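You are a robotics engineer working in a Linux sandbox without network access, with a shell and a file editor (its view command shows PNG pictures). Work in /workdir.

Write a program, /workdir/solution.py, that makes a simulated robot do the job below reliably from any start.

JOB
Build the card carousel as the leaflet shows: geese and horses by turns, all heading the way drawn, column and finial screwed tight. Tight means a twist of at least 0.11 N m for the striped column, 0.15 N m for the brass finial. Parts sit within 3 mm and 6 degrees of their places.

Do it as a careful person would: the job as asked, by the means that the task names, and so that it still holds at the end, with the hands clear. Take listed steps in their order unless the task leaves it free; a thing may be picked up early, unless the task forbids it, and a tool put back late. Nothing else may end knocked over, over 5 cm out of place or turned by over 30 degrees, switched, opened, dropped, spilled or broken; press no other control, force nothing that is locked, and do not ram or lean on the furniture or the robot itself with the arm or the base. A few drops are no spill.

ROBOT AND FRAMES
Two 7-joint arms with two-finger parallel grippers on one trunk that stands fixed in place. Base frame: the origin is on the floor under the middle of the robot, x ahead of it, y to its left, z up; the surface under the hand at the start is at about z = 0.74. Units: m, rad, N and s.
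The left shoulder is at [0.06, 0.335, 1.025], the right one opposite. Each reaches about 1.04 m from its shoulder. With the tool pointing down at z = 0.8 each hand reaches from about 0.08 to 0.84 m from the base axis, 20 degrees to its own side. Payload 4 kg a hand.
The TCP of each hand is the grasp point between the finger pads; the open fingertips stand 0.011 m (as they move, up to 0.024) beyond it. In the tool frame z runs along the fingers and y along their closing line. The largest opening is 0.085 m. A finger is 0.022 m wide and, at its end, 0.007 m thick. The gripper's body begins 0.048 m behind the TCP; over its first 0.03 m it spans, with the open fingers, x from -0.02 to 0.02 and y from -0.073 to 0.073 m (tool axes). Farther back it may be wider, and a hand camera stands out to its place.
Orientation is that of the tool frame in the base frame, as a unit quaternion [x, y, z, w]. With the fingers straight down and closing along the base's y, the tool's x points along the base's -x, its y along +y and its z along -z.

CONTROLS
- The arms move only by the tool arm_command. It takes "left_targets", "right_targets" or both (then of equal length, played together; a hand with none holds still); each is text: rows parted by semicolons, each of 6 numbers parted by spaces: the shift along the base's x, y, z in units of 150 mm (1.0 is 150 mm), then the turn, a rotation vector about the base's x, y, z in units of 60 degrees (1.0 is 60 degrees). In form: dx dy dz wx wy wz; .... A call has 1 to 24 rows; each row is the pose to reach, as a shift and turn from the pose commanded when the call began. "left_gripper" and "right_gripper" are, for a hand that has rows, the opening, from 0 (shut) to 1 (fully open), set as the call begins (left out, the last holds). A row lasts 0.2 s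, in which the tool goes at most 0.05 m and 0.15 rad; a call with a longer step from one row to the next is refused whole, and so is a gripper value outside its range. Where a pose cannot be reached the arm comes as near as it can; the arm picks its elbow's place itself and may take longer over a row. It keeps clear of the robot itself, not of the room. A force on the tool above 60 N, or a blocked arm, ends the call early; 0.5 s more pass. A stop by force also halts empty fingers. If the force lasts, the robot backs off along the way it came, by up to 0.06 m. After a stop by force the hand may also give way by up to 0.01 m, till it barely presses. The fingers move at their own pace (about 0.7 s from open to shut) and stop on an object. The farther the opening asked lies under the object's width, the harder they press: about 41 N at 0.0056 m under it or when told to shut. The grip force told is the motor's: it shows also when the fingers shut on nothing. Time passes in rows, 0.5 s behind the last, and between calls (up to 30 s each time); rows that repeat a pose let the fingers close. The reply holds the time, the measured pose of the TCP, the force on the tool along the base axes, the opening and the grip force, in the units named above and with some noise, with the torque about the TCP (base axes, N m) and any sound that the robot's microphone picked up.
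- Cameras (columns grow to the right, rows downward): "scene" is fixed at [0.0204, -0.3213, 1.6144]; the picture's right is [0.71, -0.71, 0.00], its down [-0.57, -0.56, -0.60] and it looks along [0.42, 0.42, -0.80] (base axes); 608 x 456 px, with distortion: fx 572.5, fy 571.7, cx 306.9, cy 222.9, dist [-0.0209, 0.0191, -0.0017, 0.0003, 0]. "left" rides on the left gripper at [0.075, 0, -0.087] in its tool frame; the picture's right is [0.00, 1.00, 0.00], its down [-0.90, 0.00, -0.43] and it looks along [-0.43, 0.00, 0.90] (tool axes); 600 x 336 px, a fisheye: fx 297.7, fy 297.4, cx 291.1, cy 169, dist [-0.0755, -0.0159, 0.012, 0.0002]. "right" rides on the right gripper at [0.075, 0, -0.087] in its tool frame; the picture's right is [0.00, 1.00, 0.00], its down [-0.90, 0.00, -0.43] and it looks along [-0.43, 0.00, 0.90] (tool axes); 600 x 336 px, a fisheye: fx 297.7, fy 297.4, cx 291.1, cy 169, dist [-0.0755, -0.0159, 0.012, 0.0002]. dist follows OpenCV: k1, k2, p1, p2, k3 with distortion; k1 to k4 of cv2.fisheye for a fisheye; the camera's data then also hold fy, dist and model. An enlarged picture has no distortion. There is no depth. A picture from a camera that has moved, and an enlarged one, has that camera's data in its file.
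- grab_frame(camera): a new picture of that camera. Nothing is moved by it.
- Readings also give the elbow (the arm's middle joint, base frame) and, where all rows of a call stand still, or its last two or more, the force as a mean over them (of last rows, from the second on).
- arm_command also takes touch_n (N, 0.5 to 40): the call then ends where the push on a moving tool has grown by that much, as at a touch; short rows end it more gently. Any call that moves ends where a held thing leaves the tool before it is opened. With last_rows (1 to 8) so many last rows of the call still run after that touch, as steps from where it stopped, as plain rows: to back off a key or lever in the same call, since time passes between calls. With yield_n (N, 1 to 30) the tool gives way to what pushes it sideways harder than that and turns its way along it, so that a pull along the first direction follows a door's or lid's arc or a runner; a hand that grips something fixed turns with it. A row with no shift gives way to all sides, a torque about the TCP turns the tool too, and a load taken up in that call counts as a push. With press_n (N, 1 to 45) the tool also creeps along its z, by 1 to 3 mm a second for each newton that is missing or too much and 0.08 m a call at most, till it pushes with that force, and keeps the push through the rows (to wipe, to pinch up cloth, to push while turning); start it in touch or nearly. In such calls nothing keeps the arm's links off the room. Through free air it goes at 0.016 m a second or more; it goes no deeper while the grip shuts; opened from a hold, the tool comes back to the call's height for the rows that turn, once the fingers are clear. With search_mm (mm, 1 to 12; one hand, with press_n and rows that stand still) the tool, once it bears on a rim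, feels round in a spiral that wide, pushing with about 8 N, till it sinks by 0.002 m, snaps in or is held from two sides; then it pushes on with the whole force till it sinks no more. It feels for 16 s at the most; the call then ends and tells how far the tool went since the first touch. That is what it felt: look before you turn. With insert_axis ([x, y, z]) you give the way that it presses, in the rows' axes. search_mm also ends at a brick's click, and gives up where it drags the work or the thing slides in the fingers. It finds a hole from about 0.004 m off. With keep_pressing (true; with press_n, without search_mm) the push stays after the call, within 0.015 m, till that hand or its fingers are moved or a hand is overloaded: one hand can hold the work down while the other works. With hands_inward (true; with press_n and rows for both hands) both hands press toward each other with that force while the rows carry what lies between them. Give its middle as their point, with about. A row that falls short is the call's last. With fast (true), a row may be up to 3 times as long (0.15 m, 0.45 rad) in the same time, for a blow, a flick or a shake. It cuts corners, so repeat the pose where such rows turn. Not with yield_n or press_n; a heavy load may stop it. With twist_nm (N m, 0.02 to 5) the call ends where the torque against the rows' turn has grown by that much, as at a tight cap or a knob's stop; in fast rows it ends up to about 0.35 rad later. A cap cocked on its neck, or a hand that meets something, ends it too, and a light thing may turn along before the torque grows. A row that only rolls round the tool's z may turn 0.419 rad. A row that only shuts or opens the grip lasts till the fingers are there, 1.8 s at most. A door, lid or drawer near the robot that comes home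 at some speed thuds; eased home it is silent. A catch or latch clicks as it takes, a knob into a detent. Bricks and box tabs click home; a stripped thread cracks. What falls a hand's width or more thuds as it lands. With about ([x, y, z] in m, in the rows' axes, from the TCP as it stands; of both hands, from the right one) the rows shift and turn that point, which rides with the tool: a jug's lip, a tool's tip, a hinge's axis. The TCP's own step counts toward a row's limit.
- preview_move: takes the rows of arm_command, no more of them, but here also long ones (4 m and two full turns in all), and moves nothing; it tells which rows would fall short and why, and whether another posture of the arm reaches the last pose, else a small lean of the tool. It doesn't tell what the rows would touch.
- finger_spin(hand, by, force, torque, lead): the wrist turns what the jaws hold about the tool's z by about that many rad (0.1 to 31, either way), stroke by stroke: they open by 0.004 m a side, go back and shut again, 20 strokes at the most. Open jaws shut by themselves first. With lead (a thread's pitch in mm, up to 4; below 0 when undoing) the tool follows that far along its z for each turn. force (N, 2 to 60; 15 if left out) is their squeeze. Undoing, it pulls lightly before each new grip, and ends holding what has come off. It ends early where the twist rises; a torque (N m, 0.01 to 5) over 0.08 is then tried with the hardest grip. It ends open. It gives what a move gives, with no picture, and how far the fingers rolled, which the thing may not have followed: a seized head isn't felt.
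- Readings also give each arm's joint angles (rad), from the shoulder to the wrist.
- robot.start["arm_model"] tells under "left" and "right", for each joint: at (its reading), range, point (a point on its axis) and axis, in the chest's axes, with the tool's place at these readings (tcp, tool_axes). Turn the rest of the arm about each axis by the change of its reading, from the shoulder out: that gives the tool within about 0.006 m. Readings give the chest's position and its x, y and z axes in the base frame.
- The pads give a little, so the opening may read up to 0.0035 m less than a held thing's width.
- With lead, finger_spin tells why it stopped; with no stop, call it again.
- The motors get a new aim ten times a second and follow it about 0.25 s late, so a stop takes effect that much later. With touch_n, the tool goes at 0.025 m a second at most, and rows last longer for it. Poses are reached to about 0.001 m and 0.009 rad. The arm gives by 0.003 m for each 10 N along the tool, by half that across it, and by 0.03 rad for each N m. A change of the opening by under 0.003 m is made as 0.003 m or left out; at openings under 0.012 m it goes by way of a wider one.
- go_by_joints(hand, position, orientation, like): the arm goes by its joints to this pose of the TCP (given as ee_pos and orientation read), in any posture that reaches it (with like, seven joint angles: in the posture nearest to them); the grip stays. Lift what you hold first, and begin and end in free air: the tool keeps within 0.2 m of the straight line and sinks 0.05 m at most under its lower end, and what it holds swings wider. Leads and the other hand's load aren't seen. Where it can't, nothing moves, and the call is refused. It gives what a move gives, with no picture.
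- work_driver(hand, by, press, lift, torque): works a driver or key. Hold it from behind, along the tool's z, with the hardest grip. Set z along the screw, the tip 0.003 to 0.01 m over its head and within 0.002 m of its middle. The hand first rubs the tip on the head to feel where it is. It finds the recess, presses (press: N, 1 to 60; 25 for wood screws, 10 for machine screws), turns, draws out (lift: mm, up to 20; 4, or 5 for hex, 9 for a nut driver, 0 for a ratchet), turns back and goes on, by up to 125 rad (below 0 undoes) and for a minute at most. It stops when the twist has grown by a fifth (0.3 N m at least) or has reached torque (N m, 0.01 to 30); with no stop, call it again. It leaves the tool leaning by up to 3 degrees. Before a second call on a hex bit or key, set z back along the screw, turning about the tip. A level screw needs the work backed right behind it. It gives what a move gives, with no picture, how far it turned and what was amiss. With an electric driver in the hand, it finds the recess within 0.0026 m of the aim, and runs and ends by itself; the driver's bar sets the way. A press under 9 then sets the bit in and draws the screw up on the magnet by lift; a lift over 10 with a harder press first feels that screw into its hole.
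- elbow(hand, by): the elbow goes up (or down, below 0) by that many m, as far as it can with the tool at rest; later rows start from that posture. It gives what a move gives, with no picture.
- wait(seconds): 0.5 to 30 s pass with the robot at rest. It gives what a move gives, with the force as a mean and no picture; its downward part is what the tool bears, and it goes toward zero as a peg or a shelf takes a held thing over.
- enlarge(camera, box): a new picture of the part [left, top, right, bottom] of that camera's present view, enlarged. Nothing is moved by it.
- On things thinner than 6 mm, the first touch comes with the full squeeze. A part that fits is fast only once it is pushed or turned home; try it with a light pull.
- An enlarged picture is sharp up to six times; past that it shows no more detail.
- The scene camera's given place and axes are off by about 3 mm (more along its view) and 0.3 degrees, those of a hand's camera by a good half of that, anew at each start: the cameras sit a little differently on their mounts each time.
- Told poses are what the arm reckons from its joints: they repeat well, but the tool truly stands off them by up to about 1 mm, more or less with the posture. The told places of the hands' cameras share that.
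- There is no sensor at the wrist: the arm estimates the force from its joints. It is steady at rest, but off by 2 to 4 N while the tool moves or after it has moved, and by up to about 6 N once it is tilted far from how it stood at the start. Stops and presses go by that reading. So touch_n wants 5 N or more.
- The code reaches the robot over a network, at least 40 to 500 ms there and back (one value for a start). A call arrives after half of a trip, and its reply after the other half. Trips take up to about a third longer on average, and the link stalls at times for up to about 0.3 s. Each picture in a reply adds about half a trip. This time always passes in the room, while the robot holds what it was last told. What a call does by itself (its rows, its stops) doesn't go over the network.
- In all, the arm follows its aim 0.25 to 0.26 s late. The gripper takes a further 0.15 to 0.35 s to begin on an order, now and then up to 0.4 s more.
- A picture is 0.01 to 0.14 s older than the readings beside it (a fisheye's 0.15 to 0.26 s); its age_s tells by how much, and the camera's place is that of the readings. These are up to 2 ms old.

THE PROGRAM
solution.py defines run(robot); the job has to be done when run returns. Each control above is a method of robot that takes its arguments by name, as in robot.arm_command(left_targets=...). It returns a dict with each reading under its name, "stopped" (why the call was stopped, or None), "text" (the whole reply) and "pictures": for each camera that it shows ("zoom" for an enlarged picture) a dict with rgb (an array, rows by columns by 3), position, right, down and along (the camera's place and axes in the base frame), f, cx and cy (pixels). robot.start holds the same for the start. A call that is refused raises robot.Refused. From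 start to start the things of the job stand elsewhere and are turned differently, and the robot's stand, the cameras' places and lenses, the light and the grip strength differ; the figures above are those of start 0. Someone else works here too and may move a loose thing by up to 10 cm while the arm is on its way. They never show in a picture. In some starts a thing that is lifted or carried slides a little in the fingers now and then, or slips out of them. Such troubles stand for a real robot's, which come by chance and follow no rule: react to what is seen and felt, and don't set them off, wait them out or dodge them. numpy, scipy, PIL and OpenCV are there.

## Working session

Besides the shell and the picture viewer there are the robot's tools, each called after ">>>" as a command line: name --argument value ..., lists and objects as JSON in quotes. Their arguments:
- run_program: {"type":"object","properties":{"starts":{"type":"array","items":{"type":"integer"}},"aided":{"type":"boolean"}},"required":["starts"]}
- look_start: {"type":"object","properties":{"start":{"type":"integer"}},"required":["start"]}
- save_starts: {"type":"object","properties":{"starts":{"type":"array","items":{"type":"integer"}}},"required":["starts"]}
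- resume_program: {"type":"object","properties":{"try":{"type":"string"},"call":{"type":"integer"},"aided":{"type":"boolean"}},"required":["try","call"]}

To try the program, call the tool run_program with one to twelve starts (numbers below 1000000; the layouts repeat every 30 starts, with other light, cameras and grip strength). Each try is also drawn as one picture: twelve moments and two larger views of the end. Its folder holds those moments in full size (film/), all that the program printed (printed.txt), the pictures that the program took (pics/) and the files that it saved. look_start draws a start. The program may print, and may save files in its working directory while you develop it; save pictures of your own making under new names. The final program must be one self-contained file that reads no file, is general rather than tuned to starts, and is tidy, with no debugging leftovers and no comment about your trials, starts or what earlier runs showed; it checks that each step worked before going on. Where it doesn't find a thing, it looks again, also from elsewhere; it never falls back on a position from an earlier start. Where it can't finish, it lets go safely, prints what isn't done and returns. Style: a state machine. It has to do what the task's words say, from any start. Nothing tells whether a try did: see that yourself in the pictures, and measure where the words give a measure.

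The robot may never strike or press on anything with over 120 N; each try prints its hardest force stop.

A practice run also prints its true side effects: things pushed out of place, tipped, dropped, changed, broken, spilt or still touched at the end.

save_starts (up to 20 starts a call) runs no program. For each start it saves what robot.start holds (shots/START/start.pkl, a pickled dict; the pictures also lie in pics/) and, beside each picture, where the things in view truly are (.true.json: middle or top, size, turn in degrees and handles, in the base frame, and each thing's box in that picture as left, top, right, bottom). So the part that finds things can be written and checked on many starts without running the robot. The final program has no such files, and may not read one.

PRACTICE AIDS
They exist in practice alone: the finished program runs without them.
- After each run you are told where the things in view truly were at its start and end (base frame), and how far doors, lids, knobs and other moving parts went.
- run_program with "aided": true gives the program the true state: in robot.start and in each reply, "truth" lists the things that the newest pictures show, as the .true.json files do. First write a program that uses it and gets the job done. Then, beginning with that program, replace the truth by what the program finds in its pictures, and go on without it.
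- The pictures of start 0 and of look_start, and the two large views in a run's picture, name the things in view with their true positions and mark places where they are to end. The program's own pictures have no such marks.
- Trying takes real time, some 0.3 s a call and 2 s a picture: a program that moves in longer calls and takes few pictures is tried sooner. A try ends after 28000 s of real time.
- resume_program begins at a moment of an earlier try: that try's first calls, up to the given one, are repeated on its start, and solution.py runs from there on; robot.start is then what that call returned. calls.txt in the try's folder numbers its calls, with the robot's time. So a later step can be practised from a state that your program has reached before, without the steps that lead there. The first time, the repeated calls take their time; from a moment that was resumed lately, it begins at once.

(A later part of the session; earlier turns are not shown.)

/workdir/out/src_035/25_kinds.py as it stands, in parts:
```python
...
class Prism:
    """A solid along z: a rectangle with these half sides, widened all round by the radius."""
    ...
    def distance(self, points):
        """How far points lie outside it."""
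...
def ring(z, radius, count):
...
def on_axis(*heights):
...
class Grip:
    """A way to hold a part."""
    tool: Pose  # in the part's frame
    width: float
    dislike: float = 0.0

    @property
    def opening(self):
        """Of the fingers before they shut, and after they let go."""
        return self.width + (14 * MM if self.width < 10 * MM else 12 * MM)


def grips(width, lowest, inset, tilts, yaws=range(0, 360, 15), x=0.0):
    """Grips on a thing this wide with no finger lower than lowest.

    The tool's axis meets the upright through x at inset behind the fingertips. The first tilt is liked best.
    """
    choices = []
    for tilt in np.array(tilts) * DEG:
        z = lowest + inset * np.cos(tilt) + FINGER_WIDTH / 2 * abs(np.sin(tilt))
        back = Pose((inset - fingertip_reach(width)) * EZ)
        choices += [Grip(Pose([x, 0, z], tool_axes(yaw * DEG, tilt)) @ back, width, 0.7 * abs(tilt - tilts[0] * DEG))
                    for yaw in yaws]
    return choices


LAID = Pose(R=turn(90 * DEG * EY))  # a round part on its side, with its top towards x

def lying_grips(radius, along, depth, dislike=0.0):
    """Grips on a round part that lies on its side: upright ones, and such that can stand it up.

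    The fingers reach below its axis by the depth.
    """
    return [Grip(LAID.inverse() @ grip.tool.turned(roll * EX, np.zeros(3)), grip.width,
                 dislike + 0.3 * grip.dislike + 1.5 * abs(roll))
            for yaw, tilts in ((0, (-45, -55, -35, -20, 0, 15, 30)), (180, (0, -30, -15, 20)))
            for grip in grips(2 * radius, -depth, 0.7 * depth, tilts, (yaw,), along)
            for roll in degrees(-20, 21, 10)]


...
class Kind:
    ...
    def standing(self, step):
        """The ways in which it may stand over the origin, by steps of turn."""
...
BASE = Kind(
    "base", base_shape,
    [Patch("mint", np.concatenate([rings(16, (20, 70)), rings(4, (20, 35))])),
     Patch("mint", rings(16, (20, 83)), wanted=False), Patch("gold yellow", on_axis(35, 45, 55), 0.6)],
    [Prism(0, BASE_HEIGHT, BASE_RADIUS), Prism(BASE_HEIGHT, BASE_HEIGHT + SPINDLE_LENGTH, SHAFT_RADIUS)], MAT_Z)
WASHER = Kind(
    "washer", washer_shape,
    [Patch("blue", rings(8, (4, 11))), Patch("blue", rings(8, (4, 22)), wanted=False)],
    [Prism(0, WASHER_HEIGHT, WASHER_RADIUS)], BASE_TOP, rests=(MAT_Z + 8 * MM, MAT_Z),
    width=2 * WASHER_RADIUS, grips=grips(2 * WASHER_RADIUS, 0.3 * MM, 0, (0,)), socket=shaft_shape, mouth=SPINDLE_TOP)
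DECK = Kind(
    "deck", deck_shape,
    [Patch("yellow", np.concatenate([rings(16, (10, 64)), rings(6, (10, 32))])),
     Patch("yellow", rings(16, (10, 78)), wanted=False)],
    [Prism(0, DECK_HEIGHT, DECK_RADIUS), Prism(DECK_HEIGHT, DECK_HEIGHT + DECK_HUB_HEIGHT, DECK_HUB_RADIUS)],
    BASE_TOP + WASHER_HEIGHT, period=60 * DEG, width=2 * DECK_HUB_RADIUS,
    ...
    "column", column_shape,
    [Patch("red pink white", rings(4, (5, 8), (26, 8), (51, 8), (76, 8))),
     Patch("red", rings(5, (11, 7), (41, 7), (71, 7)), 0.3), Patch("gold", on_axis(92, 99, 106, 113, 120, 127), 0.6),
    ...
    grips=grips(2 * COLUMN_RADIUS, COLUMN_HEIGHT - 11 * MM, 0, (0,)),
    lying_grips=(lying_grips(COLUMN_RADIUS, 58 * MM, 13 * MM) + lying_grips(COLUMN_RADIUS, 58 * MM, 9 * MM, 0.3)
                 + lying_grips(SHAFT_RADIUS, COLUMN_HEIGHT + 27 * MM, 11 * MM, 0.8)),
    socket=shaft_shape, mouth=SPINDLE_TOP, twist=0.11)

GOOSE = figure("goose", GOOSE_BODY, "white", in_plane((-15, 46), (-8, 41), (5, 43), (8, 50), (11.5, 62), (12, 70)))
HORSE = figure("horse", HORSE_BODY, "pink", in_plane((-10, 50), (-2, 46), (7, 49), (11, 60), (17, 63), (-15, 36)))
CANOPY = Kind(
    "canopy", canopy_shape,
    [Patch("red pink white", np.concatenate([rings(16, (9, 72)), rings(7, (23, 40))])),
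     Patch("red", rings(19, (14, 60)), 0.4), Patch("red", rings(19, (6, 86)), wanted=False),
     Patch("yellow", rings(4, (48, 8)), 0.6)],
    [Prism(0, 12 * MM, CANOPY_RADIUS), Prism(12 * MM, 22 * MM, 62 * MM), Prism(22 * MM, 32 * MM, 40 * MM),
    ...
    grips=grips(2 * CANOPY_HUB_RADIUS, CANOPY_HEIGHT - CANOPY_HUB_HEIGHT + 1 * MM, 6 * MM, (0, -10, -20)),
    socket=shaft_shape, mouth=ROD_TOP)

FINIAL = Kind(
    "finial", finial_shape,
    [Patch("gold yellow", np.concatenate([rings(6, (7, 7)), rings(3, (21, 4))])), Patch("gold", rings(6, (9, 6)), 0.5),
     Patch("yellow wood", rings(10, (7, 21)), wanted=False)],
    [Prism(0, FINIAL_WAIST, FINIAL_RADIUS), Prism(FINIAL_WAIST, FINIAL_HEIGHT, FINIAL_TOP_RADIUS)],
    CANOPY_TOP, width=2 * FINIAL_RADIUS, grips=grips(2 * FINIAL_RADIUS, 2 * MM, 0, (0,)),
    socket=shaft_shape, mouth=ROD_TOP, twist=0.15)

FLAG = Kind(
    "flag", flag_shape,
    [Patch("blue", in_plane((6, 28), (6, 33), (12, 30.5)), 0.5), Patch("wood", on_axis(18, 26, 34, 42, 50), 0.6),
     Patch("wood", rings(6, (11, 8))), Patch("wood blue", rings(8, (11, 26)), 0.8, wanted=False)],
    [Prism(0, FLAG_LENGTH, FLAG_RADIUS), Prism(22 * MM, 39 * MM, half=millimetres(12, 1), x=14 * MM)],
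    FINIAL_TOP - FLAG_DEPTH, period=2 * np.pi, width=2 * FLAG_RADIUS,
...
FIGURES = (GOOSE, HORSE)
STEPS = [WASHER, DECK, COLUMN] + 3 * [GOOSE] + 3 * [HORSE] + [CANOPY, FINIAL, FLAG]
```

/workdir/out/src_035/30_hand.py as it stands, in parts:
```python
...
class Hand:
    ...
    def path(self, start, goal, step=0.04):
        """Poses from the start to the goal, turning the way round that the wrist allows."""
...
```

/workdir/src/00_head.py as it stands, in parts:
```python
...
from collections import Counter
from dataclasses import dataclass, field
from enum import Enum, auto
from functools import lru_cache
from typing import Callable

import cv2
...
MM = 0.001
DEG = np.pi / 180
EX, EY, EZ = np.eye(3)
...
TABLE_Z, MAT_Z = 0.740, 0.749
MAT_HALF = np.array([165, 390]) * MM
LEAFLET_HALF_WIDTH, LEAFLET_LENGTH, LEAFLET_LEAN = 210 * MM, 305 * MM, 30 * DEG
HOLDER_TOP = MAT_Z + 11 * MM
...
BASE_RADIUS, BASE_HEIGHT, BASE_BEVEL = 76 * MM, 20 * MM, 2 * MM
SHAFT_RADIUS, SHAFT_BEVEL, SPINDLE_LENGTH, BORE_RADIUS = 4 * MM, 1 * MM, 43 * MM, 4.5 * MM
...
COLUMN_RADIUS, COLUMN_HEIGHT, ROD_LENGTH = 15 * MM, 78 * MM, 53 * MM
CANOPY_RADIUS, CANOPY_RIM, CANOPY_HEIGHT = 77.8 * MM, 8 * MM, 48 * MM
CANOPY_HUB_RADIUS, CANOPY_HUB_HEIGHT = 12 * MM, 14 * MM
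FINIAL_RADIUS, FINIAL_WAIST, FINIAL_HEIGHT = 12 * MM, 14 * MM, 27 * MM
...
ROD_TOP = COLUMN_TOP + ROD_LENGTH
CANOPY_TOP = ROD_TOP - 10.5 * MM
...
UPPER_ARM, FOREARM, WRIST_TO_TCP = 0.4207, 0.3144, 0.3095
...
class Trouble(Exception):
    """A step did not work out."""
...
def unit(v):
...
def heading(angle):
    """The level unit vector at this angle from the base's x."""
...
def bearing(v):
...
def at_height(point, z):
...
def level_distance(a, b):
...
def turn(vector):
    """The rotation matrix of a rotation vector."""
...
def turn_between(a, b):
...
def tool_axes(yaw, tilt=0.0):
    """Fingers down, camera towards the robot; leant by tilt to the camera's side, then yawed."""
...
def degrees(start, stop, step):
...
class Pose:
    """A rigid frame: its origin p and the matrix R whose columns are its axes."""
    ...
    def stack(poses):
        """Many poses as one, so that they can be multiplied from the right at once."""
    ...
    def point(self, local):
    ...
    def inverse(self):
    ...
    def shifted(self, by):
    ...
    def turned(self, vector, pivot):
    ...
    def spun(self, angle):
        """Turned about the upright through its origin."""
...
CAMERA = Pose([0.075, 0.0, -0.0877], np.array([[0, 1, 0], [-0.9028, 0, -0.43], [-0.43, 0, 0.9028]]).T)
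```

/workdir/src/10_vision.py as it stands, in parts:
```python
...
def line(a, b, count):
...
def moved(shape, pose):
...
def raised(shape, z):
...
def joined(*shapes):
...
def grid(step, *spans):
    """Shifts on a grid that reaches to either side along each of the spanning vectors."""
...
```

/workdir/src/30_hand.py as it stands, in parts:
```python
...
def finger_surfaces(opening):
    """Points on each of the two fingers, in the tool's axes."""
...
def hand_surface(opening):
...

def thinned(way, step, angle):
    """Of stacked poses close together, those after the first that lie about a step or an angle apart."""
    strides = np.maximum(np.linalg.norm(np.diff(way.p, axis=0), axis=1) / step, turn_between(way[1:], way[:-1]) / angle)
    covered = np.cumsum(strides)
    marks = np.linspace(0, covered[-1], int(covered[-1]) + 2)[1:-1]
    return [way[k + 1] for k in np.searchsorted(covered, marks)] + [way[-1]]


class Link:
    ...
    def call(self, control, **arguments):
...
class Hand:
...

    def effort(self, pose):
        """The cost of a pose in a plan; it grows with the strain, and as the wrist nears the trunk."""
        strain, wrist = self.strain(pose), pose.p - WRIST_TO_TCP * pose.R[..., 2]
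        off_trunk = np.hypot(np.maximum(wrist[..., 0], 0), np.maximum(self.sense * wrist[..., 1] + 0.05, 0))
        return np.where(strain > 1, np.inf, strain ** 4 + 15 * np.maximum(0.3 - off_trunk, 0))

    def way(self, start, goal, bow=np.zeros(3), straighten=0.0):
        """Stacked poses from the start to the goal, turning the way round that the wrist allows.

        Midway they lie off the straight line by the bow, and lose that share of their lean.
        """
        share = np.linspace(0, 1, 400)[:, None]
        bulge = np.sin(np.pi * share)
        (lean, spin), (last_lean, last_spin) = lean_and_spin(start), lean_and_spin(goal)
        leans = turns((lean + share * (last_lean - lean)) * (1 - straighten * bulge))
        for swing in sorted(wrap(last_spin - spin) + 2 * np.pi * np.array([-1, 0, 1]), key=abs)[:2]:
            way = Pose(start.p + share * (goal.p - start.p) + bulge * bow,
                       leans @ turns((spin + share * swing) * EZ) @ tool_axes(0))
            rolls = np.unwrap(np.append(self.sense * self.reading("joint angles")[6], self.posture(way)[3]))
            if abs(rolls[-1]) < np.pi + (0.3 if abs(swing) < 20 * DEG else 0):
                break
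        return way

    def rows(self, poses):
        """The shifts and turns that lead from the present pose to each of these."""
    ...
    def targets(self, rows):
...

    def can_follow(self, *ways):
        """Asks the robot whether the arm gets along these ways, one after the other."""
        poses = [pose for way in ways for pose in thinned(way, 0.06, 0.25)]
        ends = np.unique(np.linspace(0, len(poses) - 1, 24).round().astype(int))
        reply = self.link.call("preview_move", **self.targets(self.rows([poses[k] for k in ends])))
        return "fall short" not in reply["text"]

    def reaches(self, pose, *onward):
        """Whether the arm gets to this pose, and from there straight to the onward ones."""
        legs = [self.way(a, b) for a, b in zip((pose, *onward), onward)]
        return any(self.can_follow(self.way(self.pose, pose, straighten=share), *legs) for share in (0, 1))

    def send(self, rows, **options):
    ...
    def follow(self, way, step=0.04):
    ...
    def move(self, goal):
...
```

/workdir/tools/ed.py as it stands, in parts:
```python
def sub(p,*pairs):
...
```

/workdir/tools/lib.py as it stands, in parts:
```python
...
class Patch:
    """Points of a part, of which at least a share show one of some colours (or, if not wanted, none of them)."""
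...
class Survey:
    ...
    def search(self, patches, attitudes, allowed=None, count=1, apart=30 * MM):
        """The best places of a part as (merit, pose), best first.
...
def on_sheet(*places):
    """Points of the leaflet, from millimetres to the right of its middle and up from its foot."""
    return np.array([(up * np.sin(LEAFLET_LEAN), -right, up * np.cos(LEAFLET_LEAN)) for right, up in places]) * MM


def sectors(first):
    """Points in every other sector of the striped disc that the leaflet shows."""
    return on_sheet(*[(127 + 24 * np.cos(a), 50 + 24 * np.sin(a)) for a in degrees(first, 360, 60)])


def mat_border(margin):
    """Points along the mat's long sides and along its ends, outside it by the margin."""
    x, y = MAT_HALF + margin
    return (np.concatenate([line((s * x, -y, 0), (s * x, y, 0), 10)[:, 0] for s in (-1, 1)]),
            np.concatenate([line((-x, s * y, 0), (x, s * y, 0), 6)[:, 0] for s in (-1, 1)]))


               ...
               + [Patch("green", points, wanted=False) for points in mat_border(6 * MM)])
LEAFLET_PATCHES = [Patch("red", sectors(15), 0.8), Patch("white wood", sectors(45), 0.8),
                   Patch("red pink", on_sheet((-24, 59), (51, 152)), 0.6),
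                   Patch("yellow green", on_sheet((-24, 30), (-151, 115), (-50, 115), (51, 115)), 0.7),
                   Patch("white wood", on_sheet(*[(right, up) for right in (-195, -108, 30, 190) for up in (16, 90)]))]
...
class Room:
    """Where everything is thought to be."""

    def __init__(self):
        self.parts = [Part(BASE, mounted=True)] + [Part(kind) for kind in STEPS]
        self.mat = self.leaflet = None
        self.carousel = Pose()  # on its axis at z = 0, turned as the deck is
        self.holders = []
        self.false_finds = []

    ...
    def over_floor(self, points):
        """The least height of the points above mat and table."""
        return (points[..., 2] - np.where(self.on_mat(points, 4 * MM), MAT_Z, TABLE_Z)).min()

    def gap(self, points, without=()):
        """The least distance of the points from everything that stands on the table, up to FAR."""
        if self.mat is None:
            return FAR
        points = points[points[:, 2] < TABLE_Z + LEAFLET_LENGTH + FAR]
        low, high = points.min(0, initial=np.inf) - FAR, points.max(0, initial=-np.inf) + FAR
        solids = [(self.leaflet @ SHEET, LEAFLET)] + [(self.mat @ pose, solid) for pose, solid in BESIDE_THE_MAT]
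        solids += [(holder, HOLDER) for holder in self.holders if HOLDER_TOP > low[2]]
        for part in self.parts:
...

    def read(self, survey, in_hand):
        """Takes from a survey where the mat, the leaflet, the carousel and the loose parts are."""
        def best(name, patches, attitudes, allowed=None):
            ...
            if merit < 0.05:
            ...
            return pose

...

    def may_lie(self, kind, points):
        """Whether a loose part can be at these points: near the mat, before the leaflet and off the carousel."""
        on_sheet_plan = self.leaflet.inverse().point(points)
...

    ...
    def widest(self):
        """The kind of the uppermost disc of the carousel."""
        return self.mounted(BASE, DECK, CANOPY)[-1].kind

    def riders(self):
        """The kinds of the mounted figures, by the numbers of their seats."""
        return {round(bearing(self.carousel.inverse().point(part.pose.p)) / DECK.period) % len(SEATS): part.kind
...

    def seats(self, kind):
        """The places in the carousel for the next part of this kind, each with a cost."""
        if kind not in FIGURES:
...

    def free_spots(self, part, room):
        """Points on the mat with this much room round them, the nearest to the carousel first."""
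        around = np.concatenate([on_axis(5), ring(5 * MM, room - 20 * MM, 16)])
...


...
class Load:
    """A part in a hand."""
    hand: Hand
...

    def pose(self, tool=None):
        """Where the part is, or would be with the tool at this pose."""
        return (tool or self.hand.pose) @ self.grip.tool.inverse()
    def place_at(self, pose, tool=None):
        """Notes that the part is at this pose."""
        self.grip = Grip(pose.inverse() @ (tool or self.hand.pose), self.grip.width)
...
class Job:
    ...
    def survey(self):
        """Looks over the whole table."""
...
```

View /workdir/start0/pics/000_scene.png

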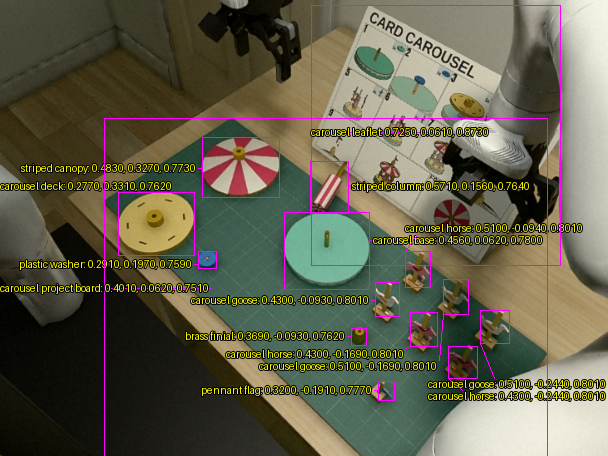

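```bash
cd /workdir
python3 - <<'E'
import sys; sys.path.insert(0,'tools')
from ed import sub
sub('25_kinds.py',
'''    tool: Pose  # in the part's frame
    width: float
    dislike: float = 0.0

    @property
    def opening(self):
        """Of the fingers before they shut, and after they let go."""
        return self.width + (14 * MM if self.width < 10 * MM else 12 * MM)


def grips(width, lowest, inset, tilts, yaws=range(0, 360, 15), x=0.0):
''','''    tool: Pose      # in the part's frame
    width: float
    opening: float  # of the fingers before they shut, and after they let go
    dislike: float = 0.0


def grips(width, lowest, inset, tilts, yaws=range(0, 360, 15), x=0.0):
''',
'''    choices = []
    for tilt in np.array(tilts) * DEG:''','''    choices, opening = [], width + (14 * MM if width < 10 * MM else 12 * MM)
    for tilt in np.array(tilts) * DEG:''',
'''        choices += [Grip(Pose([x, 0, z], tool_axes(yaw * DEG, tilt)) @ back, width, 0.7 * abs(tilt - tilts[0] * DEG))
                    for yaw in yaws]''',
'''        choices += [Grip(Pose([x, 0, z], tool_axes(yaw * DEG, tilt)) @ back, width, opening,
                         0.7 * abs(tilt - tilts[0] * DEG)) for yaw in yaws]''',
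'''def lying_grips(radius, along, depth, dislike=0.0):
    """Grips on a round part that lies on its side: upright ones, and such that can stand it up.

    The fingers reach below its axis by the depth.
    """
    return [Grip(LAID.inverse() @ grip.tool.turned(roll * EX, np.zeros(3)), grip.width,
                 dislike + 0.3 * grip.dislike + 1.5 * abs(roll))
            for yaw, tilts in ((0, (-45, -55, -35, -20, 0, 15, 30)), (180, (0, -30, -15, 20)))
            for grip in grips(2 * radius, -depth, 0.7 * depth, tilts, (yaw,), along)
            for roll in degrees(-20, 21, 10)]
''','''def lying_grips(radius, along, depth, spare=12 * MM, dislike=0.0):
    """Grips on a round part that lies on its side: upright ones, and such that can stand it up.

    The fingers reach below its axis by the depth, and come down with this much to spare between them.
    """
    return [Grip(LAID.inverse() @ grip.tool.turned(roll * EX, np.zeros(3)), grip.width, grip.width + spare,
                 dislike + 0.3 * grip.dislike + 1.5 * abs(roll))
            for yaw, tilts in ((0, (-45, -55, -35, -20, 0, 15, 30)), (180, (0, -30, -15, 20)))
            for grip in grips(2 * radius, -depth, 0.7 * depth, tilts, (yaw,), along)
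            for roll in degrees(-30, 31, 10)]
''',
'''    lying_grips=(lying_grips(COLUMN_RADIUS, 58 * MM, 13 * MM) + lying_grips(COLUMN_RADIUS, 58 * MM, 9 * MM, 0.3)
                 + lying_grips(SHAFT_RADIUS, COLUMN_HEIGHT + 27 * MM, 11 * MM, 0.8)),''',
'''    lying_grips=(lying_grips(COLUMN_RADIUS, 58 * MM, 13 * MM)
                 + lying_grips(COLUMN_RADIUS, 58 * MM, 9 * MM, dislike=0.3)
                 + lying_grips(SHAFT_RADIUS, COLUMN_HEIGHT + 27 * MM, 11 * MM, dislike=0.8)
                 + lying_grips(COLUMN_RADIUS, 50 * MM, 5 * MM, 6 * MM, dislike=1.0)
                 + lying_grips(COLUMN_RADIUS, 25 * MM, 5 * MM, 6 * MM, dislike=1.2)),''',
'''    socket=shaft_shape, mouth=ROD_TOP)

FINIAL''','''    socket=raised(shaft_shape, CANOPY_SKIRT), mouth=ROD_TOP - CANOPY_SKIRT)

FINIAL''',
'''    CANOPY_TOP, width=2 * FINIAL_RADIUS, grips=grips(2 * FINIAL_RADIUS, 2 * MM, 0, (0,)),
    socket''','''    CANOPY_TOP, width=2 * FINIAL_RADIUS, grips=grips(2 * FINIAL_RADIUS, 2 * MM, 0, (0,)),
    lying_grips=lying_grips(FINIAL_RADIUS, 13 * MM, 9 * MM), socket''')
sub('00_head.py','CANOPY_HUB_RADIUS, CANOPY_HUB_HEIGHT = 12 * MM, 14 * MM','CANOPY_HUB_RADIUS, CANOPY_HUB_HEIGHT, CANOPY_SKIRT = 12 * MM, 14 * MM, 5.5 * MM',
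'from dataclasses import dataclass, field','from dataclasses import dataclass, field, replace',
'from functools import lru_cache\n','from functools import lru_cache\nfrom heapq import heapify, heappop, heappush\n')
sub('30_hand.py',
'''            if abs(rolls[-1]) < np.pi + (0.3 if abs(swing) < 20 * DEG else 0):''',
'''            if abs(swing) < 5 * DEG or abs(rolls[-1]) < np.pi + (0.3 if abs(swing) < 20 * DEG else 0):''',
'''    def effort(self, pose):
        """The cost of a pose in a plan; it grows with the strain, and as the wrist nears the trunk."""
        strain, wrist = self.strain(pose), pose.p - WRIST_TO_TCP * pose.R[..., 2]
        off_trunk = np.hypot(np.maximum(wrist[..., 0], 0), np.maximum(self.sense * wrist[..., 1] + 0.05, 0))
        return np.where(strain > 1, np.inf, strain ** 4 + 15 * np.maximum(0.3 - off_trunk, 0))
''','''    def effort(self, pose, limit=1.0):
        """The cost of a pose in a plan; it grows with the strain, and as the wrist nears the trunk."""
        strain, wrist = self.strain(pose), pose.p - WRIST_TO_TCP * pose.R[..., 2]
        off_trunk = np.hypot(np.maximum(wrist[..., 0], 0), np.maximum(self.sense * wrist[..., 1] + 0.05, 0))
        return np.where(strain > limit, np.inf, strain ** 4 + 15 * np.maximum(0.3 - off_trunk, 0))
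''',
'''    def can_follow(self, *ways):
        """Asks the robot whether the arm gets along these ways, one after the other."""
        poses = [pose for way in ways for pose in thinned(way, 0.06, 0.25)]
        ends = np.unique(np.linspace(0, len(poses) - 1, 24).round().astype(int))
        reply = self.link.call("preview_move", **self.targets(self.rows([poses[k] for k in ends])))
        return "fall short" not in reply["text"]

    def reaches(self, pose, *onward):
        """Whether the arm gets to this pose, and from there straight to the onward ones."""
        legs = [self.way(a, b) for a, b in zip((pose, *onward), onward)]
        return any(self.can_follow(self.way(self.pose, pose, straighten=share), *legs) for share in (0, 1))
''','''    def can_follow(self, way, *onward):
        """Asks the robot whether the arm gets to this way, along it, and from there to the onward poses."""
        poses = [way[0]] + thinned(way, 0.06, 0.25)
        kept = np.unique(np.linspace(0, len(poses) - 1, 24 - len(onward)).round().astype(int))
        reply = self.link.call("preview_move", **self.targets(self.rows([poses[k] for k in kept] + list(onward))))
        return "fall short" not in reply["text"]
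''',
'''def thinned(way, step, angle):''','''def way_out(tool):
    """The steepest direction in which open fingers leave a thing without brushing it, scaled to a rise of 1."""
    closing = tool.R[:, 1]
    return (EZ - closing[2] * closing) / (1 - closing[2] ** 2)


def thinned(way, step, angle):''')
E
cat > src/35_room.py <<'E'


# ---------------------------------------------------------------- the room

def on_sheet(*places):
    """Points of the leaflet, from millimetres to the right of its middle and up from its foot."""
    return np.array([(up * np.sin(LEAFLET_LEAN), -right, up * np.cos(LEAFLET_LEAN)) for right, up in places]) * MM


def sectors(first):
    """Points in every other sector of the striped disc that the leaflet shows."""
    return on_sheet(*[(127 + 24 * np.cos(a), 50 + 24 * np.sin(a)) for a in degrees(first, 360, 60)])


def mat_border(margin):
    """Points along the mat's long sides and along its ends, outside it by the margin."""
    x, y = MAT_HALF + margin
    return (np.concatenate([line((s * x, -y, 0), (s * x, y, 0), 10)[:, 0] for s in (-1, 1)]),
            np.concatenate([line((-x, s * y, 0), (x, s * y, 0), 6)[:, 0] for s in (-1, 1)]))


MAT_PATCHES = ([Patch("green", points, 0.9) for points in mat_border(-6 * MM)]
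               + [Patch("green", points, wanted=False) for points in mat_border(6 * MM)])
LEAFLET_PATCHES = [Patch("red", sectors(15), 0.8), Patch("white wood", sectors(45), 0.8),
                   Patch("red pink", on_sheet((-24, 59), (51, 152)), 0.6),
                   Patch("yellow green", on_sheet((-24, 30), (-151, 115), (-50, 115), (51, 115)), 0.7),
                   Patch("white wood", on_sheet(*[(right, up) for right in (-195, -108, 30, 190) for up in (16, 90)]))]
LEAFLET = Prism(0, LEAFLET_LENGTH, half=(30 * MM, LEAFLET_HALF_WIDTH), x=30 * MM)
SHEET = Pose(R=turn(LEAFLET_LEAN * EY))
HOLDER = Prism(0, 13 * MM, 11 * MM)
BESIDE_THE_MAT = [(Pose(side * (MAT_HALF[1] + 0.37) * EY), Prism(0, 0.12, half=(0.4, 0.3))) for side in (-1, 1)]
FAR = 50 * MM
SPARE_LEADS = 3


@dataclass(eq=False)
class Part:
    kind: Kind
    pose: Pose = None      # None while it has not been seen
    mounted: bool = False  # put into its seat
    checked: bool = False  # and seen to sit there

    @property
    def middle(self):
        return self.pose.point(self.kind.middle)

    @property
    def top(self):
        return self.pose.point(self.kind.surface)[:, 2].max()

    @property
    def lying(self):
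        return self.pose.lean > 45 * DEG


@dataclass
class Load:
    """A part in a hand."""
    hand: Hand
    part: Part
    grip: Grip
    source: Pose  # where it was taken from

    def pose(self, tool=None):
        """Where the part is, or would be with the tool at this pose."""
        return (tool or self.hand.pose) @ self.grip.tool.inverse()

    def place_at(self, pose, tool=None):
        """Notes that the part is at this pose."""
        self.grip = replace(self.grip, tool=pose.inverse() @ (tool or self.hand.pose))

    @property
    def held(self):
        return max(self.grip.width - 4 * MM, 1.5 * MM) < self.hand.width < self.grip.width + 3 * MM


class Room:
    """Where everything is thought to be."""

    def __init__(self):
        self.parts = [Part(BASE, mounted=True, checked=True)] + [Part(kind) for kind in STEPS]
        self.mat = self.leaflet = None
        self.carousel = Pose()  # on its axis at z = 0, turned as the deck is
        self.holders = []
        self.load = None
        self.leads = []  # further poses at which the survey may have seen the next part

    def mounted(self, *kinds):
        return [part for part in self.parts if part.mounted and (part.kind in kinds or not kinds)]

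    def loose(self, kind):
        return [part for part in self.parts if part.kind is kind and not part.mounted]

    def to_do(self):
        """The kinds of the parts that are not yet in their places, in the leaflet's order."""
        return [part.kind for part in self.parts if not part.checked]

    def load_of(self, hand):
        return self.load if self.load and self.load.hand is hand else None

    def add_to_carousel(self, part, pose):
        part.pose, part.mounted = pose, True
        if part.kind is DECK:
            self.carousel = Pose(self.carousel.p, pose.R)

    def move_carousel(self, pose):
        for part in self.mounted():
            part.pose = pose @ self.carousel.inverse() @ (part.pose or Pose(part.kind.seat * EZ))
        self.carousel = pose

    def on_mat(self, points, margin=0.0):
        return (np.abs(self.mat.inverse().point(points)[..., :2]) < MAT_HALF + margin).all(-1)

    def over_floor(self, points):
        """The least height of the points above mat and table."""
        return (points[..., 2] - np.where(self.on_mat(points, 4 * MM), MAT_Z, TABLE_Z)).min()

    def gap(self, points, without=()):
        """The least distance of the points from everything that stands on the table, up to FAR."""
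        if self.mat is None:
            return FAR
        points = points[points[:, 2] < TABLE_Z + LEAFLET_LENGTH + FAR]
        low, high = points.min(0, initial=np.inf) - FAR, points.max(0, initial=-np.inf) + FAR
        solids = [(self.leaflet @ SHEET, LEAFLET)] + [(self.mat @ pose, solid) for pose, solid in BESIDE_THE_MAT]
        solids += [(holder, HOLDER) for holder in self.holders if HOLDER_TOP > low[2]]
        for part in self.parts:
            if part.pose and part not in without and not (self.load and self.load.part is part):
                if (np.maximum(low - part.middle, part.middle - high) < part.kind.size).all():
                    solids += [(part.pose, solid) for solid in part.kind.solids]
        return min(solid.distance((points - pose.p) @ pose.R).min(initial=FAR) for pose, solid in solids)

    def read(self, survey, next_part):
        """Takes from a survey where the mat, the leaflet, the carousel and the loose parts are."""
        if self.mat is None:
            self.read_furniture(survey)
        self.read_carousel(survey)
        for kind in dict.fromkeys(STEPS):
            parts = [part for part in self.loose(kind) if not (self.load and self.load.part is part)]
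            if parts:
                found = survey.search(kind.patches, kind.standing(10 * DEG) + kind.lying(8 * DEG),
                                      lambda points: self.may_lie(kind, points), len(parts) + SPARE_LEADS)
                leads = [pose for merit, pose in found if merit > 0.01]
                for part in sorted(parts, key=lambda part: part is next_part):
                    part.pose = leads.pop(0) if leads else None
                if kind is self.to_do()[0]:
                    self.leads = leads
        if not self.holders:
            self.holders = [Pose(at_height(part.pose.p, MAT_Z)) for part in self.parts
                            if part.pose and part.kind in (WASHER, GOOSE, HORSE, FLAG)]

    def read_furniture(self, survey):
        (mat_merit, mat), = survey.search(MAT_PATCHES, [Pose(MAT_Z * EZ).spun(a) for a in degrees(-12, 13, 1)])
        (merit, leaflet), = survey.search(LEAFLET_PATCHES, [Pose(TABLE_Z * EZ).spun(a) for a in degrees(-20, 21, 1)])
        if min(mat_merit, merit) < 0.05:
            raise Trouble("the mat or the leaflet is not in sight")
        self.mat, self.leaflet = mat, leaflet

    def read_carousel(self, survey):
        widest = self.widest()
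        (merit, axis), = survey.search(widest.patches, [Pose(widest.seat * EZ)], lambda p: self.on_mat(p, -20 * MM))
        if merit < 0.05:
            raise Trouble("the carousel is not in sight")
        pose = Pose(at_height(axis.p, 0), self.carousel.R)
        if widest is DECK and self.riders():
            patches = [Patch(patch.colours, (self.carousel.inverse() @ part.pose).point(patch.points), patch.share)
                       for part in self.mounted(*FIGURES) for patch in part.kind.patches[:2]]
            (_, spun), = survey.search(patches, [Pose(R=pose.R).spun(a) for a in degrees(0, 360, 6)],
                                       lambda p: np.linalg.norm(p - pose.p, axis=-1) < 5 * MM)
            pose = Pose(pose.p, spun.R)
        self.move_carousel(pose)

    def may_lie(self, kind, points):
        """Whether a loose part can be at these points: near the mat, before the leaflet and off the carousel."""
        on_plan = self.leaflet.inverse().point(points)
        return (self.on_mat(points, np.array([0.2, 0.06]))
                & ((on_plan[..., 0] < 0) | (np.abs(on_plan[..., 1]) > LEAFLET_HALF_WIDTH))
                & (np.linalg.norm(points[..., :2] - self.carousel.p[:2], axis=-1) > BASE_RADIUS))

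    def widest(self):
        """The kind of the uppermost disc of the carousel."""
        return self.mounted(BASE, DECK, CANOPY)[-1].kind

    def carousel_shape(self):
        """The outlines of what is seen of the carousel from above, in the frame of its uppermost disc."""
        widest, last = self.widest(), [part.kind for part in self.mounted() if part.kind not in FIGURES][-1]
        shapes = [raised(disc_shape if kind is DECK else kind.shape, kind.seat - widest.seat) for kind in {widest, last}]
        if widest is DECK:
            shapes += [moved(lower_pole_shape if k in self.riders() else slot_shape, seat) for k, seat in enumerate(SEATS)]
        return joined(*shapes)

    def riders(self):
        """The kinds of the mounted figures, by the numbers of their seats."""
        return {round(bearing(self.carousel.inverse().point(part.pose.p)) / DECK.period) % len(SEATS): part.kind
                for part in self.mounted(*FIGURES)}

    def seats(self, kind):
        """The places in the carousel for the next part of this kind, each with a cost."""
        if kind not in FIGURES:
            on_axis_at = Pose(at_height(self.carousel.p, kind.seat))
            return [(0.5 * abs(a) if kind is FLAG else 0.0, on_axis_at.spun(self.mat.yaw - np.pi / 2 + a))
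                    for a in degrees(-180, 180, 15)]
        taken = self.riders()
        return [(0.0, self.carousel.shifted(DECK.seat * EZ) @ seat) for k, seat in enumerate(SEATS)
                if k not in taken and all((other is kind) == ((k - j) % 2 == 0) for j, other in taken.items())]

    def free_spots(self, part, room):
        """Points on the mat with this much room round them, the nearest to the carousel first."""
        around = np.concatenate([on_axis(5), ring(5 * MM, room - 20 * MM, 16)])
        spots = [p for p in self.mat.point(grid(30 * MM, 0.12 * EX, 0.33 * EY)) if self.gap(p + around, [part]) > 20 * MM]
        return sorted(spots, key=lambda p: level_distance(p, self.carousel.p))
E
cat > src/40_plan.py <<'E'


# ---------------------------------------------------------------- plans

HOVER = 25 * MM
PREVIEWS = 40  # at the most, for one choice


def cheapest(options, further_cost, confirm=None):
    """Of options (cost, ...), the one whose cost plus its further cost is least and that is confirmed, or None.

    Further costs are worked out, and options confirmed, only as far as is needed.
    """
    heap, previews = [(cost, k, False, option) for k, (cost, *option) in enumerate(options) if cost < np.inf], 0
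    heapify(heap)
    while heap and heap[0][0] < np.inf and previews < PREVIEWS:
        cost, k, complete, option = heappop(heap)
        if not complete:
            heappush(heap, (cost + further_cost(*option), k, True, option))
        elif confirm is None or confirm(*option):
            return (cost, *option)
        previews += complete
    return None


def tightness(gap, least, easy):
    """The cost of passing something at this distance."""
    return np.inf if gap < least else 2 * max(0.0, (easy - gap) / (easy - least)) ** 2


def detour(hand, pose):
    return 0.5 * np.linalg.norm(pose.p - hand.pose.p, axis=-1) + 0.04 * turn_between(pose, hand.pose)


def over(tool, opening, top, margin=HOVER):
    """The tool's pose drawn back from a thing with this top, till the fingers are above it by the margin."""
    lowest = tool.point(np.concatenate(finger_surfaces(opening)))[:, 2].min()
    return tool.shifted((top + margin - lowest) * way_out(tool))


class Pilot:
    """Moves the hands through free air, one at a time and with the other one out of the way."""

    def __init__(self, hands, room):
        self.hands, self.room = hands, room

    def other(self, hand):
        return self.hands[hand is self.hands[0]]

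    def bulk(self, hand):
        """Points on the hand and on what it holds, in the tool's axes."""
        points, load = hand_surface(round(hand.width, 3)), self.room.load_of(hand)
        return np.concatenate([points, load.pose(Pose()).point(load.part.kind.surface)]) if load else points

    def reaches(self, hand, pose, *onward):
        """Whether the arm gets to this pose, and from there straight to the onward ones."""
        self.park(self.other(hand))
        return any(hand.can_follow(hand.way(hand.pose, pose, straighten=share), *onward) for share in (0, 1))

    def travel(self, hand, goal):
        self.park(self.other(hand))
        self.go(hand, goal)

    def park(self, hand):
        if np.linalg.norm(hand.pose.p - hand.rest.p) > 10 * MM:
            self.go(hand, hand.rest)

    def go(self, hand, goal):
        """Up, across and down to the goal, as low and as straight as is clear and within reach."""
        start, points = hand.pose, self.bulk(hand)
        aside = heading(bearing(goal.p - start.p) + np.pi / 2)
        bows = [(0.0, 0 * EZ, 0), (0.2, 0 * EZ, 1), (0.5, 0.08 * EZ, 1), (0.9, 0.16 * EZ, 1)]
        bows += [(0.2 + 4 * abs(k), k * aside, 0.5) for k in (-0.2, -0.1, 0.1, 0.2)]
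        options = [(4 * rise + cost, *(Pose(at_height(p.p, max(p.p[2], min(start.p[2], goal.p[2]) + rise)), p.R)
                                       for p in (start, goal)), bow, straighten)
                   for rise in np.arange(0, 0.3, 0.02) for cost, bow, straighten in bows]

        def further_cost(*option):
            way = hand.way(*option)
            effort = hand.effort(way, 1.3).max()
            clear = effort < np.inf and all(
                pose.point(points)[:, 2].min() > MAT_Z + 10 * MM and self.room.gap(pose.point(points)) > 14 * MM
                for pose in [way[0]] + thinned(way, 0.02, 0.1))
            return 0.3 * effort if clear else np.inf

        choice = cheapest(options, further_cost, lambda *option: hand.can_follow(hand.way(*option), goal))
        if not choice:
            raise Trouble(f"no clear way for the {hand.side} hand")
        way = hand.way(*choice[1:])
        if way.p[0, 2] > start.p[2] + 0.1 * MM:
            hand.move(way[0])
            way = hand.way(hand.pose, *choice[2:])
        hand.follow(way)
        if way.p[-1, 2] > goal.p[2] + 0.1 * MM:
            hand.move(goal)


class Planner:
    """Chooses hands, grips, places and viewpoints that the arms reach with room to spare."""

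    def __init__(self, pilot):
        self.pilot, self.hands, self.room = pilot, pilot.hands, pilot.room
        self.random = np.random.default_rng(0)
        self.doubt = 0.0  # how readily the cheapest choice is passed over

    def choose(self, options, further_cost, confirm):
        return cheapest([(cost - self.doubt * self.random.gumbel(), *option) for cost, *option in options],
                        further_cost, confirm)

    def access(self, part, pose, grip):
        """The cost of bringing an open hand down to a part at this pose, and away again."""
        on_axis_of_carousel = level_distance(pose.p, self.room.carousel.p) < 10 * MM
        without = [part] + (self.room.mounted() if on_axis_of_carousel else [])
        tool = pose @ grip.tool
        points = tool.point(hand_surface(grip.opening))
        if self.room.over_floor(points) < 0:
            return np.inf
        return tightness(min(self.room.gap(points + rise * way_out(tool), without) for rise in (0, 0.03, 0.06)),
                         2 * MM, 14 * MM)

    def place(self, hand, part, grip, places, confirmed=True):
        """The best of the places (cost, pose) for a part that is held like this, as (cost, pose)."""
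        tools = Pose.stack([pose for _, pose in places]) @ grip.tool
        rise = np.clip(part.kind.mouth + 40 * MM - places[0][1].p[2], 0.1 if part.kind in FIGURES else 0.05, 0.1) * EZ
        effort = np.maximum(hand.effort(tools), hand.effort(tools.shifted(rise)))

        def confirm(pose):
            return not confirmed or self.pilot.reaches(hand, pose.shifted(rise) @ grip.tool, pose @ grip.tool)

        return cheapest([(cost + e, pose) for (cost, pose), e in zip(places, effort)],
                        lambda pose: self.access(part, pose, grip), confirm)

    def transfer(self, part, places):
        """The best way to take a part to one of the places, as (cost, hand, grip); None if there is none."""
        def further_cost(hand, grip):
            cost = self.access(part, part.pose, grip)
            place = cost < np.inf and self.place(hand, part, grip, places, confirmed=False)
            return cost + place[0] if place else np.inf

        def confirm(hand, grip):
            tool = part.pose @ grip.tool
            return (self.pilot.reaches(hand, over(tool, grip.opening, part.top, 2 * HOVER), tool)
                    and self.place(hand, part, grip, places))

        choices = part.kind.lying_grips if part.lying else part.kind.grips
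        if not places or not choices:
            return None
        tools, options = Pose.stack([part.pose @ grip.tool for grip in choices]), []
        for hand in self.hands:
            costs = np.maximum(hand.effort(tools), hand.effort(tools.shifted(0.08 * EZ))) + 0.3 * detour(hand, tools)
            options += [(cost + grip.dislike, hand, grip) for cost, grip in zip(costs, choices)]
        return self.choose(options, further_cost, confirm)

    def way_stations(self, part):
        """Places on the mat for a part that cannot go to its seat in one grip: upright, or else laid handily."""
        if part.kind.foot:
            return []
        spots = self.room.free_spots(part, part.kind.radius + 30 * MM)[:14]
        places = [(0.02 * k, Pose(spot).spun(yaw)) for k, spot in enumerate(spots) for yaw in degrees(0, 360, 20)]
        if part.lying:
            steep = LAID.inverse() @ Pose(part.kind.middle[2] * EX, tool_axes(0, -45 * DEG))
            for spot in self.room.free_spots(part, part.kind.size + 20 * MM)[:8]:
                for pose in part.kind.lying(30 * DEG, (MAT_Z,)):
                    pose = pose.shifted(at_height(spot, 0))
                    places.append((2.5 + min(hand.effort(pose @ steep) for hand in self.hands), pose))
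        return places

    def turning(self, part, angle):
        """The best hand and grip to turn a mounted part clockwise by this angle, as (cost, hand, grip)."""
        def poses(grip):
            tool = part.pose @ grip.tool
            return [over(tool, grip.opening, part.top)] + [tool.turned(-a * EZ, part.pose.p) for a in np.linspace(0, angle, 9)]

        return self.choose([(hand.effort(Pose.stack(poses(grip))).max(), hand, grip)
                            for hand in self.hands for grip in part.kind.grips],
                           lambda hand, grip: self.access(part, part.pose, grip),
                           lambda hand, grip: self.pilot.reaches(hand, *poses(grip)))

    def viewpoint(self, hands, target, size, part=None, unlike=None, yaws=degrees(0, 360, 15), tilts=(-15, 0, 12, 25)):
        """The best hand and pose from which to look at the target point, as (cost, hand, pose).

        It suits the part, if one is given, and differs well from the view given as unlike.
        """
        def further_cost(hand, pose):
            sight_line = line((pose @ CAMERA).p, target, 24)[:-2, 0]
            in_the_way = part and self.room.gap(sight_line, [part]) < 8 * MM
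            return tightness(self.room.gap(pose.point(self.pilot.bulk(hand))), 15 * MM, 30 * MM) + (1.0 if in_the_way else 0.0)

        sight = CAMERA.R @ unit([0, -0.14, 1])
        poses = [Pose(target, tool_axes(yaw, tilt * DEG)) @ Pose(-CAMERA.p - (size + 0.16 + farther) * sight)
                 for yaw in yaws for tilt in tilts for farther in (0, 0.05)]
        stacked = Pose.stack(poses)
        costs = 2 * np.linalg.norm(stacked.p - target, axis=1)
        if part:
            _, across, along = np.abs((stacked.R @ sight) @ part.pose.R).T
            costs += 6 * np.maximum(0, along - np.cos(28 * DEG)) ** 0.5
            if part.kind.period == 2 * np.pi:
                costs += (2 if unlike else 4) * np.maximum(0, 0.6 - across)
        if unlike:
            costs += 30 * np.maximum(0, (stacked.R @ sight) @ unit(target - unlike.eye) - np.cos(35 * DEG))
        return self.choose([(cost, hand, pose) for hand in hands
                            for cost, pose in zip(costs + hand.effort(stacked) + detour(hand, stacked), poses)],
                           further_cost, self.pilot.reaches)

    def sighting(self, axes, target):
        """A pose from which the target point is seen past the load, with these axes if that can be."""
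        hand, points = self.room.load.hand, self.pilot.bulk(self.room.load.hand)
        ahead, aside = (0.03, 0.45) if self.room.load.part.kind.radius > 40 * MM else (-0.12, 0.25)
        poses = [Pose(target, axes).spun(yaw) @ Pose(-CAMERA.p - distance * sight) for yaw in degrees(-90, 91, 30)
                 for sight in unit([(ahead, aside, 1), (ahead, -aside, 1)]) for distance in np.arange(0.13, 0.36, 0.015)]
        stacked = Pose.stack(poses)
        costs = (hand.effort(stacked) + 0.3 * detour(hand, stacked) + 1.5 * turn_between(stacked, Pose(R=axes))
                 + 8 * np.linalg.norm((stacked @ CAMERA).p - target, axis=1))
        return self.choose(zip(costs, poses), lambda pose: tightness(self.room.gap(pose.point(points)), 18 * MM, 25 * MM),
                           lambda pose: self.pilot.reaches(hand, pose))

    def station(self, hand, camera, tilt):
        """A pose with the camera at this point, turned as nearly away from the robot as the arm likes."""
        options = [(0.15 * a ** 2, Pose(camera, tool_axes(np.pi + a, tilt)) @ Pose(-CAMERA.p)) for a in degrees(-60, 61, 15)]
        return cheapest(options, hand.effort, lambda pose: self.pilot.reaches(hand, pose))
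E
```

```text
(no output)
```

```bash
cd /workdir; grep -A12 -m1 "out of reach" runs/035_start48/log.txt | cut -c1-420; cat runs/035_start48/printed.txt | cut -c1-400
```

```text
[117 209s]       l {} p [278.2  43.2 878.8] F [-0.1  1.6 -0.7] Tz -0.25 w 29.5 g 36  ['left hand out of reach, approached as far as the arm can: row 16 (row 16: the arm would meet the rob'] 
[118 210s]       l {} p [277.6  43.  876.9] F [-0.7  1.3 -0.6] Tz -0.10 w 29.5 g 36  ['left hand out of reach, approached as far as the arm can: row 1 (row 1: the arm would meet the robot'] 
[118 210s] !! TROUBLE the left arm cannot reach [0.3 0.  0.8]
[118 210s] == RECOVER column 2 t=205
[119 212s]       l {} p [277.6  43.2 923.6] F [ 0.   0.5 -1. ] Tz -0.20 w 29.5 g 36  ['left hand out of reach, approached as far as the arm can: row 3 (row 3: the arm would meet the robot'] 
[119 212s] == SURVEY column 2 t=207
[120 213s]       r {'right_gripper': 1.0} p [ 300.2 -449.8 1070.5] F [0.5 1.5 0.1] Tz -0.02 w 84.8 g 0   
[121 214s]       l {} p [277.6  43.3 923.5] F [ 0.   0.4 -0.7] Tz -0.18 w 29.5 g 36  ['left hand out of reach, approached as far as the arm can: row 1 (row 1: the arm would meet the robot'] 
[122 214s] !! TROUBLE arm_command was refused: row 1 steps farther than a row can; nothing moved
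[122 214s] == RECOVER column 2 t=209
[123 215s]       l {} p [277.5  43.1 924.3] F [ 0.   0.6 -0.5] Tz -0.21 w 29.5 g 36  ['left hand out of reach, approached as far as the arm can: row 1 (row 1: the arm would meet the robot'] 
[123 215s] == SURVEY column 2 t=210
[124 216s]       r {'right_gripper': 1.0} p [ 300.2 -449.8 1070.5] F [0.6 1.5 0.1] Tz -0.01 w 84.8 g 0   
RELAY, step 3: the left arm cannot reach [0.3 0.  0.8]
SURVEY, step 3: arm_command was refused: row 1 steps farther than a row can; nothing moved
SURVEY, step 3: arm_command was refused: row 1 steps farther than a row can; nothing moved
SURVEY, step 3: arm_command was refused: row 1 steps farther than a row can; nothing moved
SURVEY, step 3: arm_command was refused: row 1 steps farther than a row can; nothing moved
SURVEY, step 3: arm_command was refused: row 1 steps farther than a row can; nothing moved
Not done: column, goose, goose, goose, horse, horse, horse, canopy, finial, flag
```

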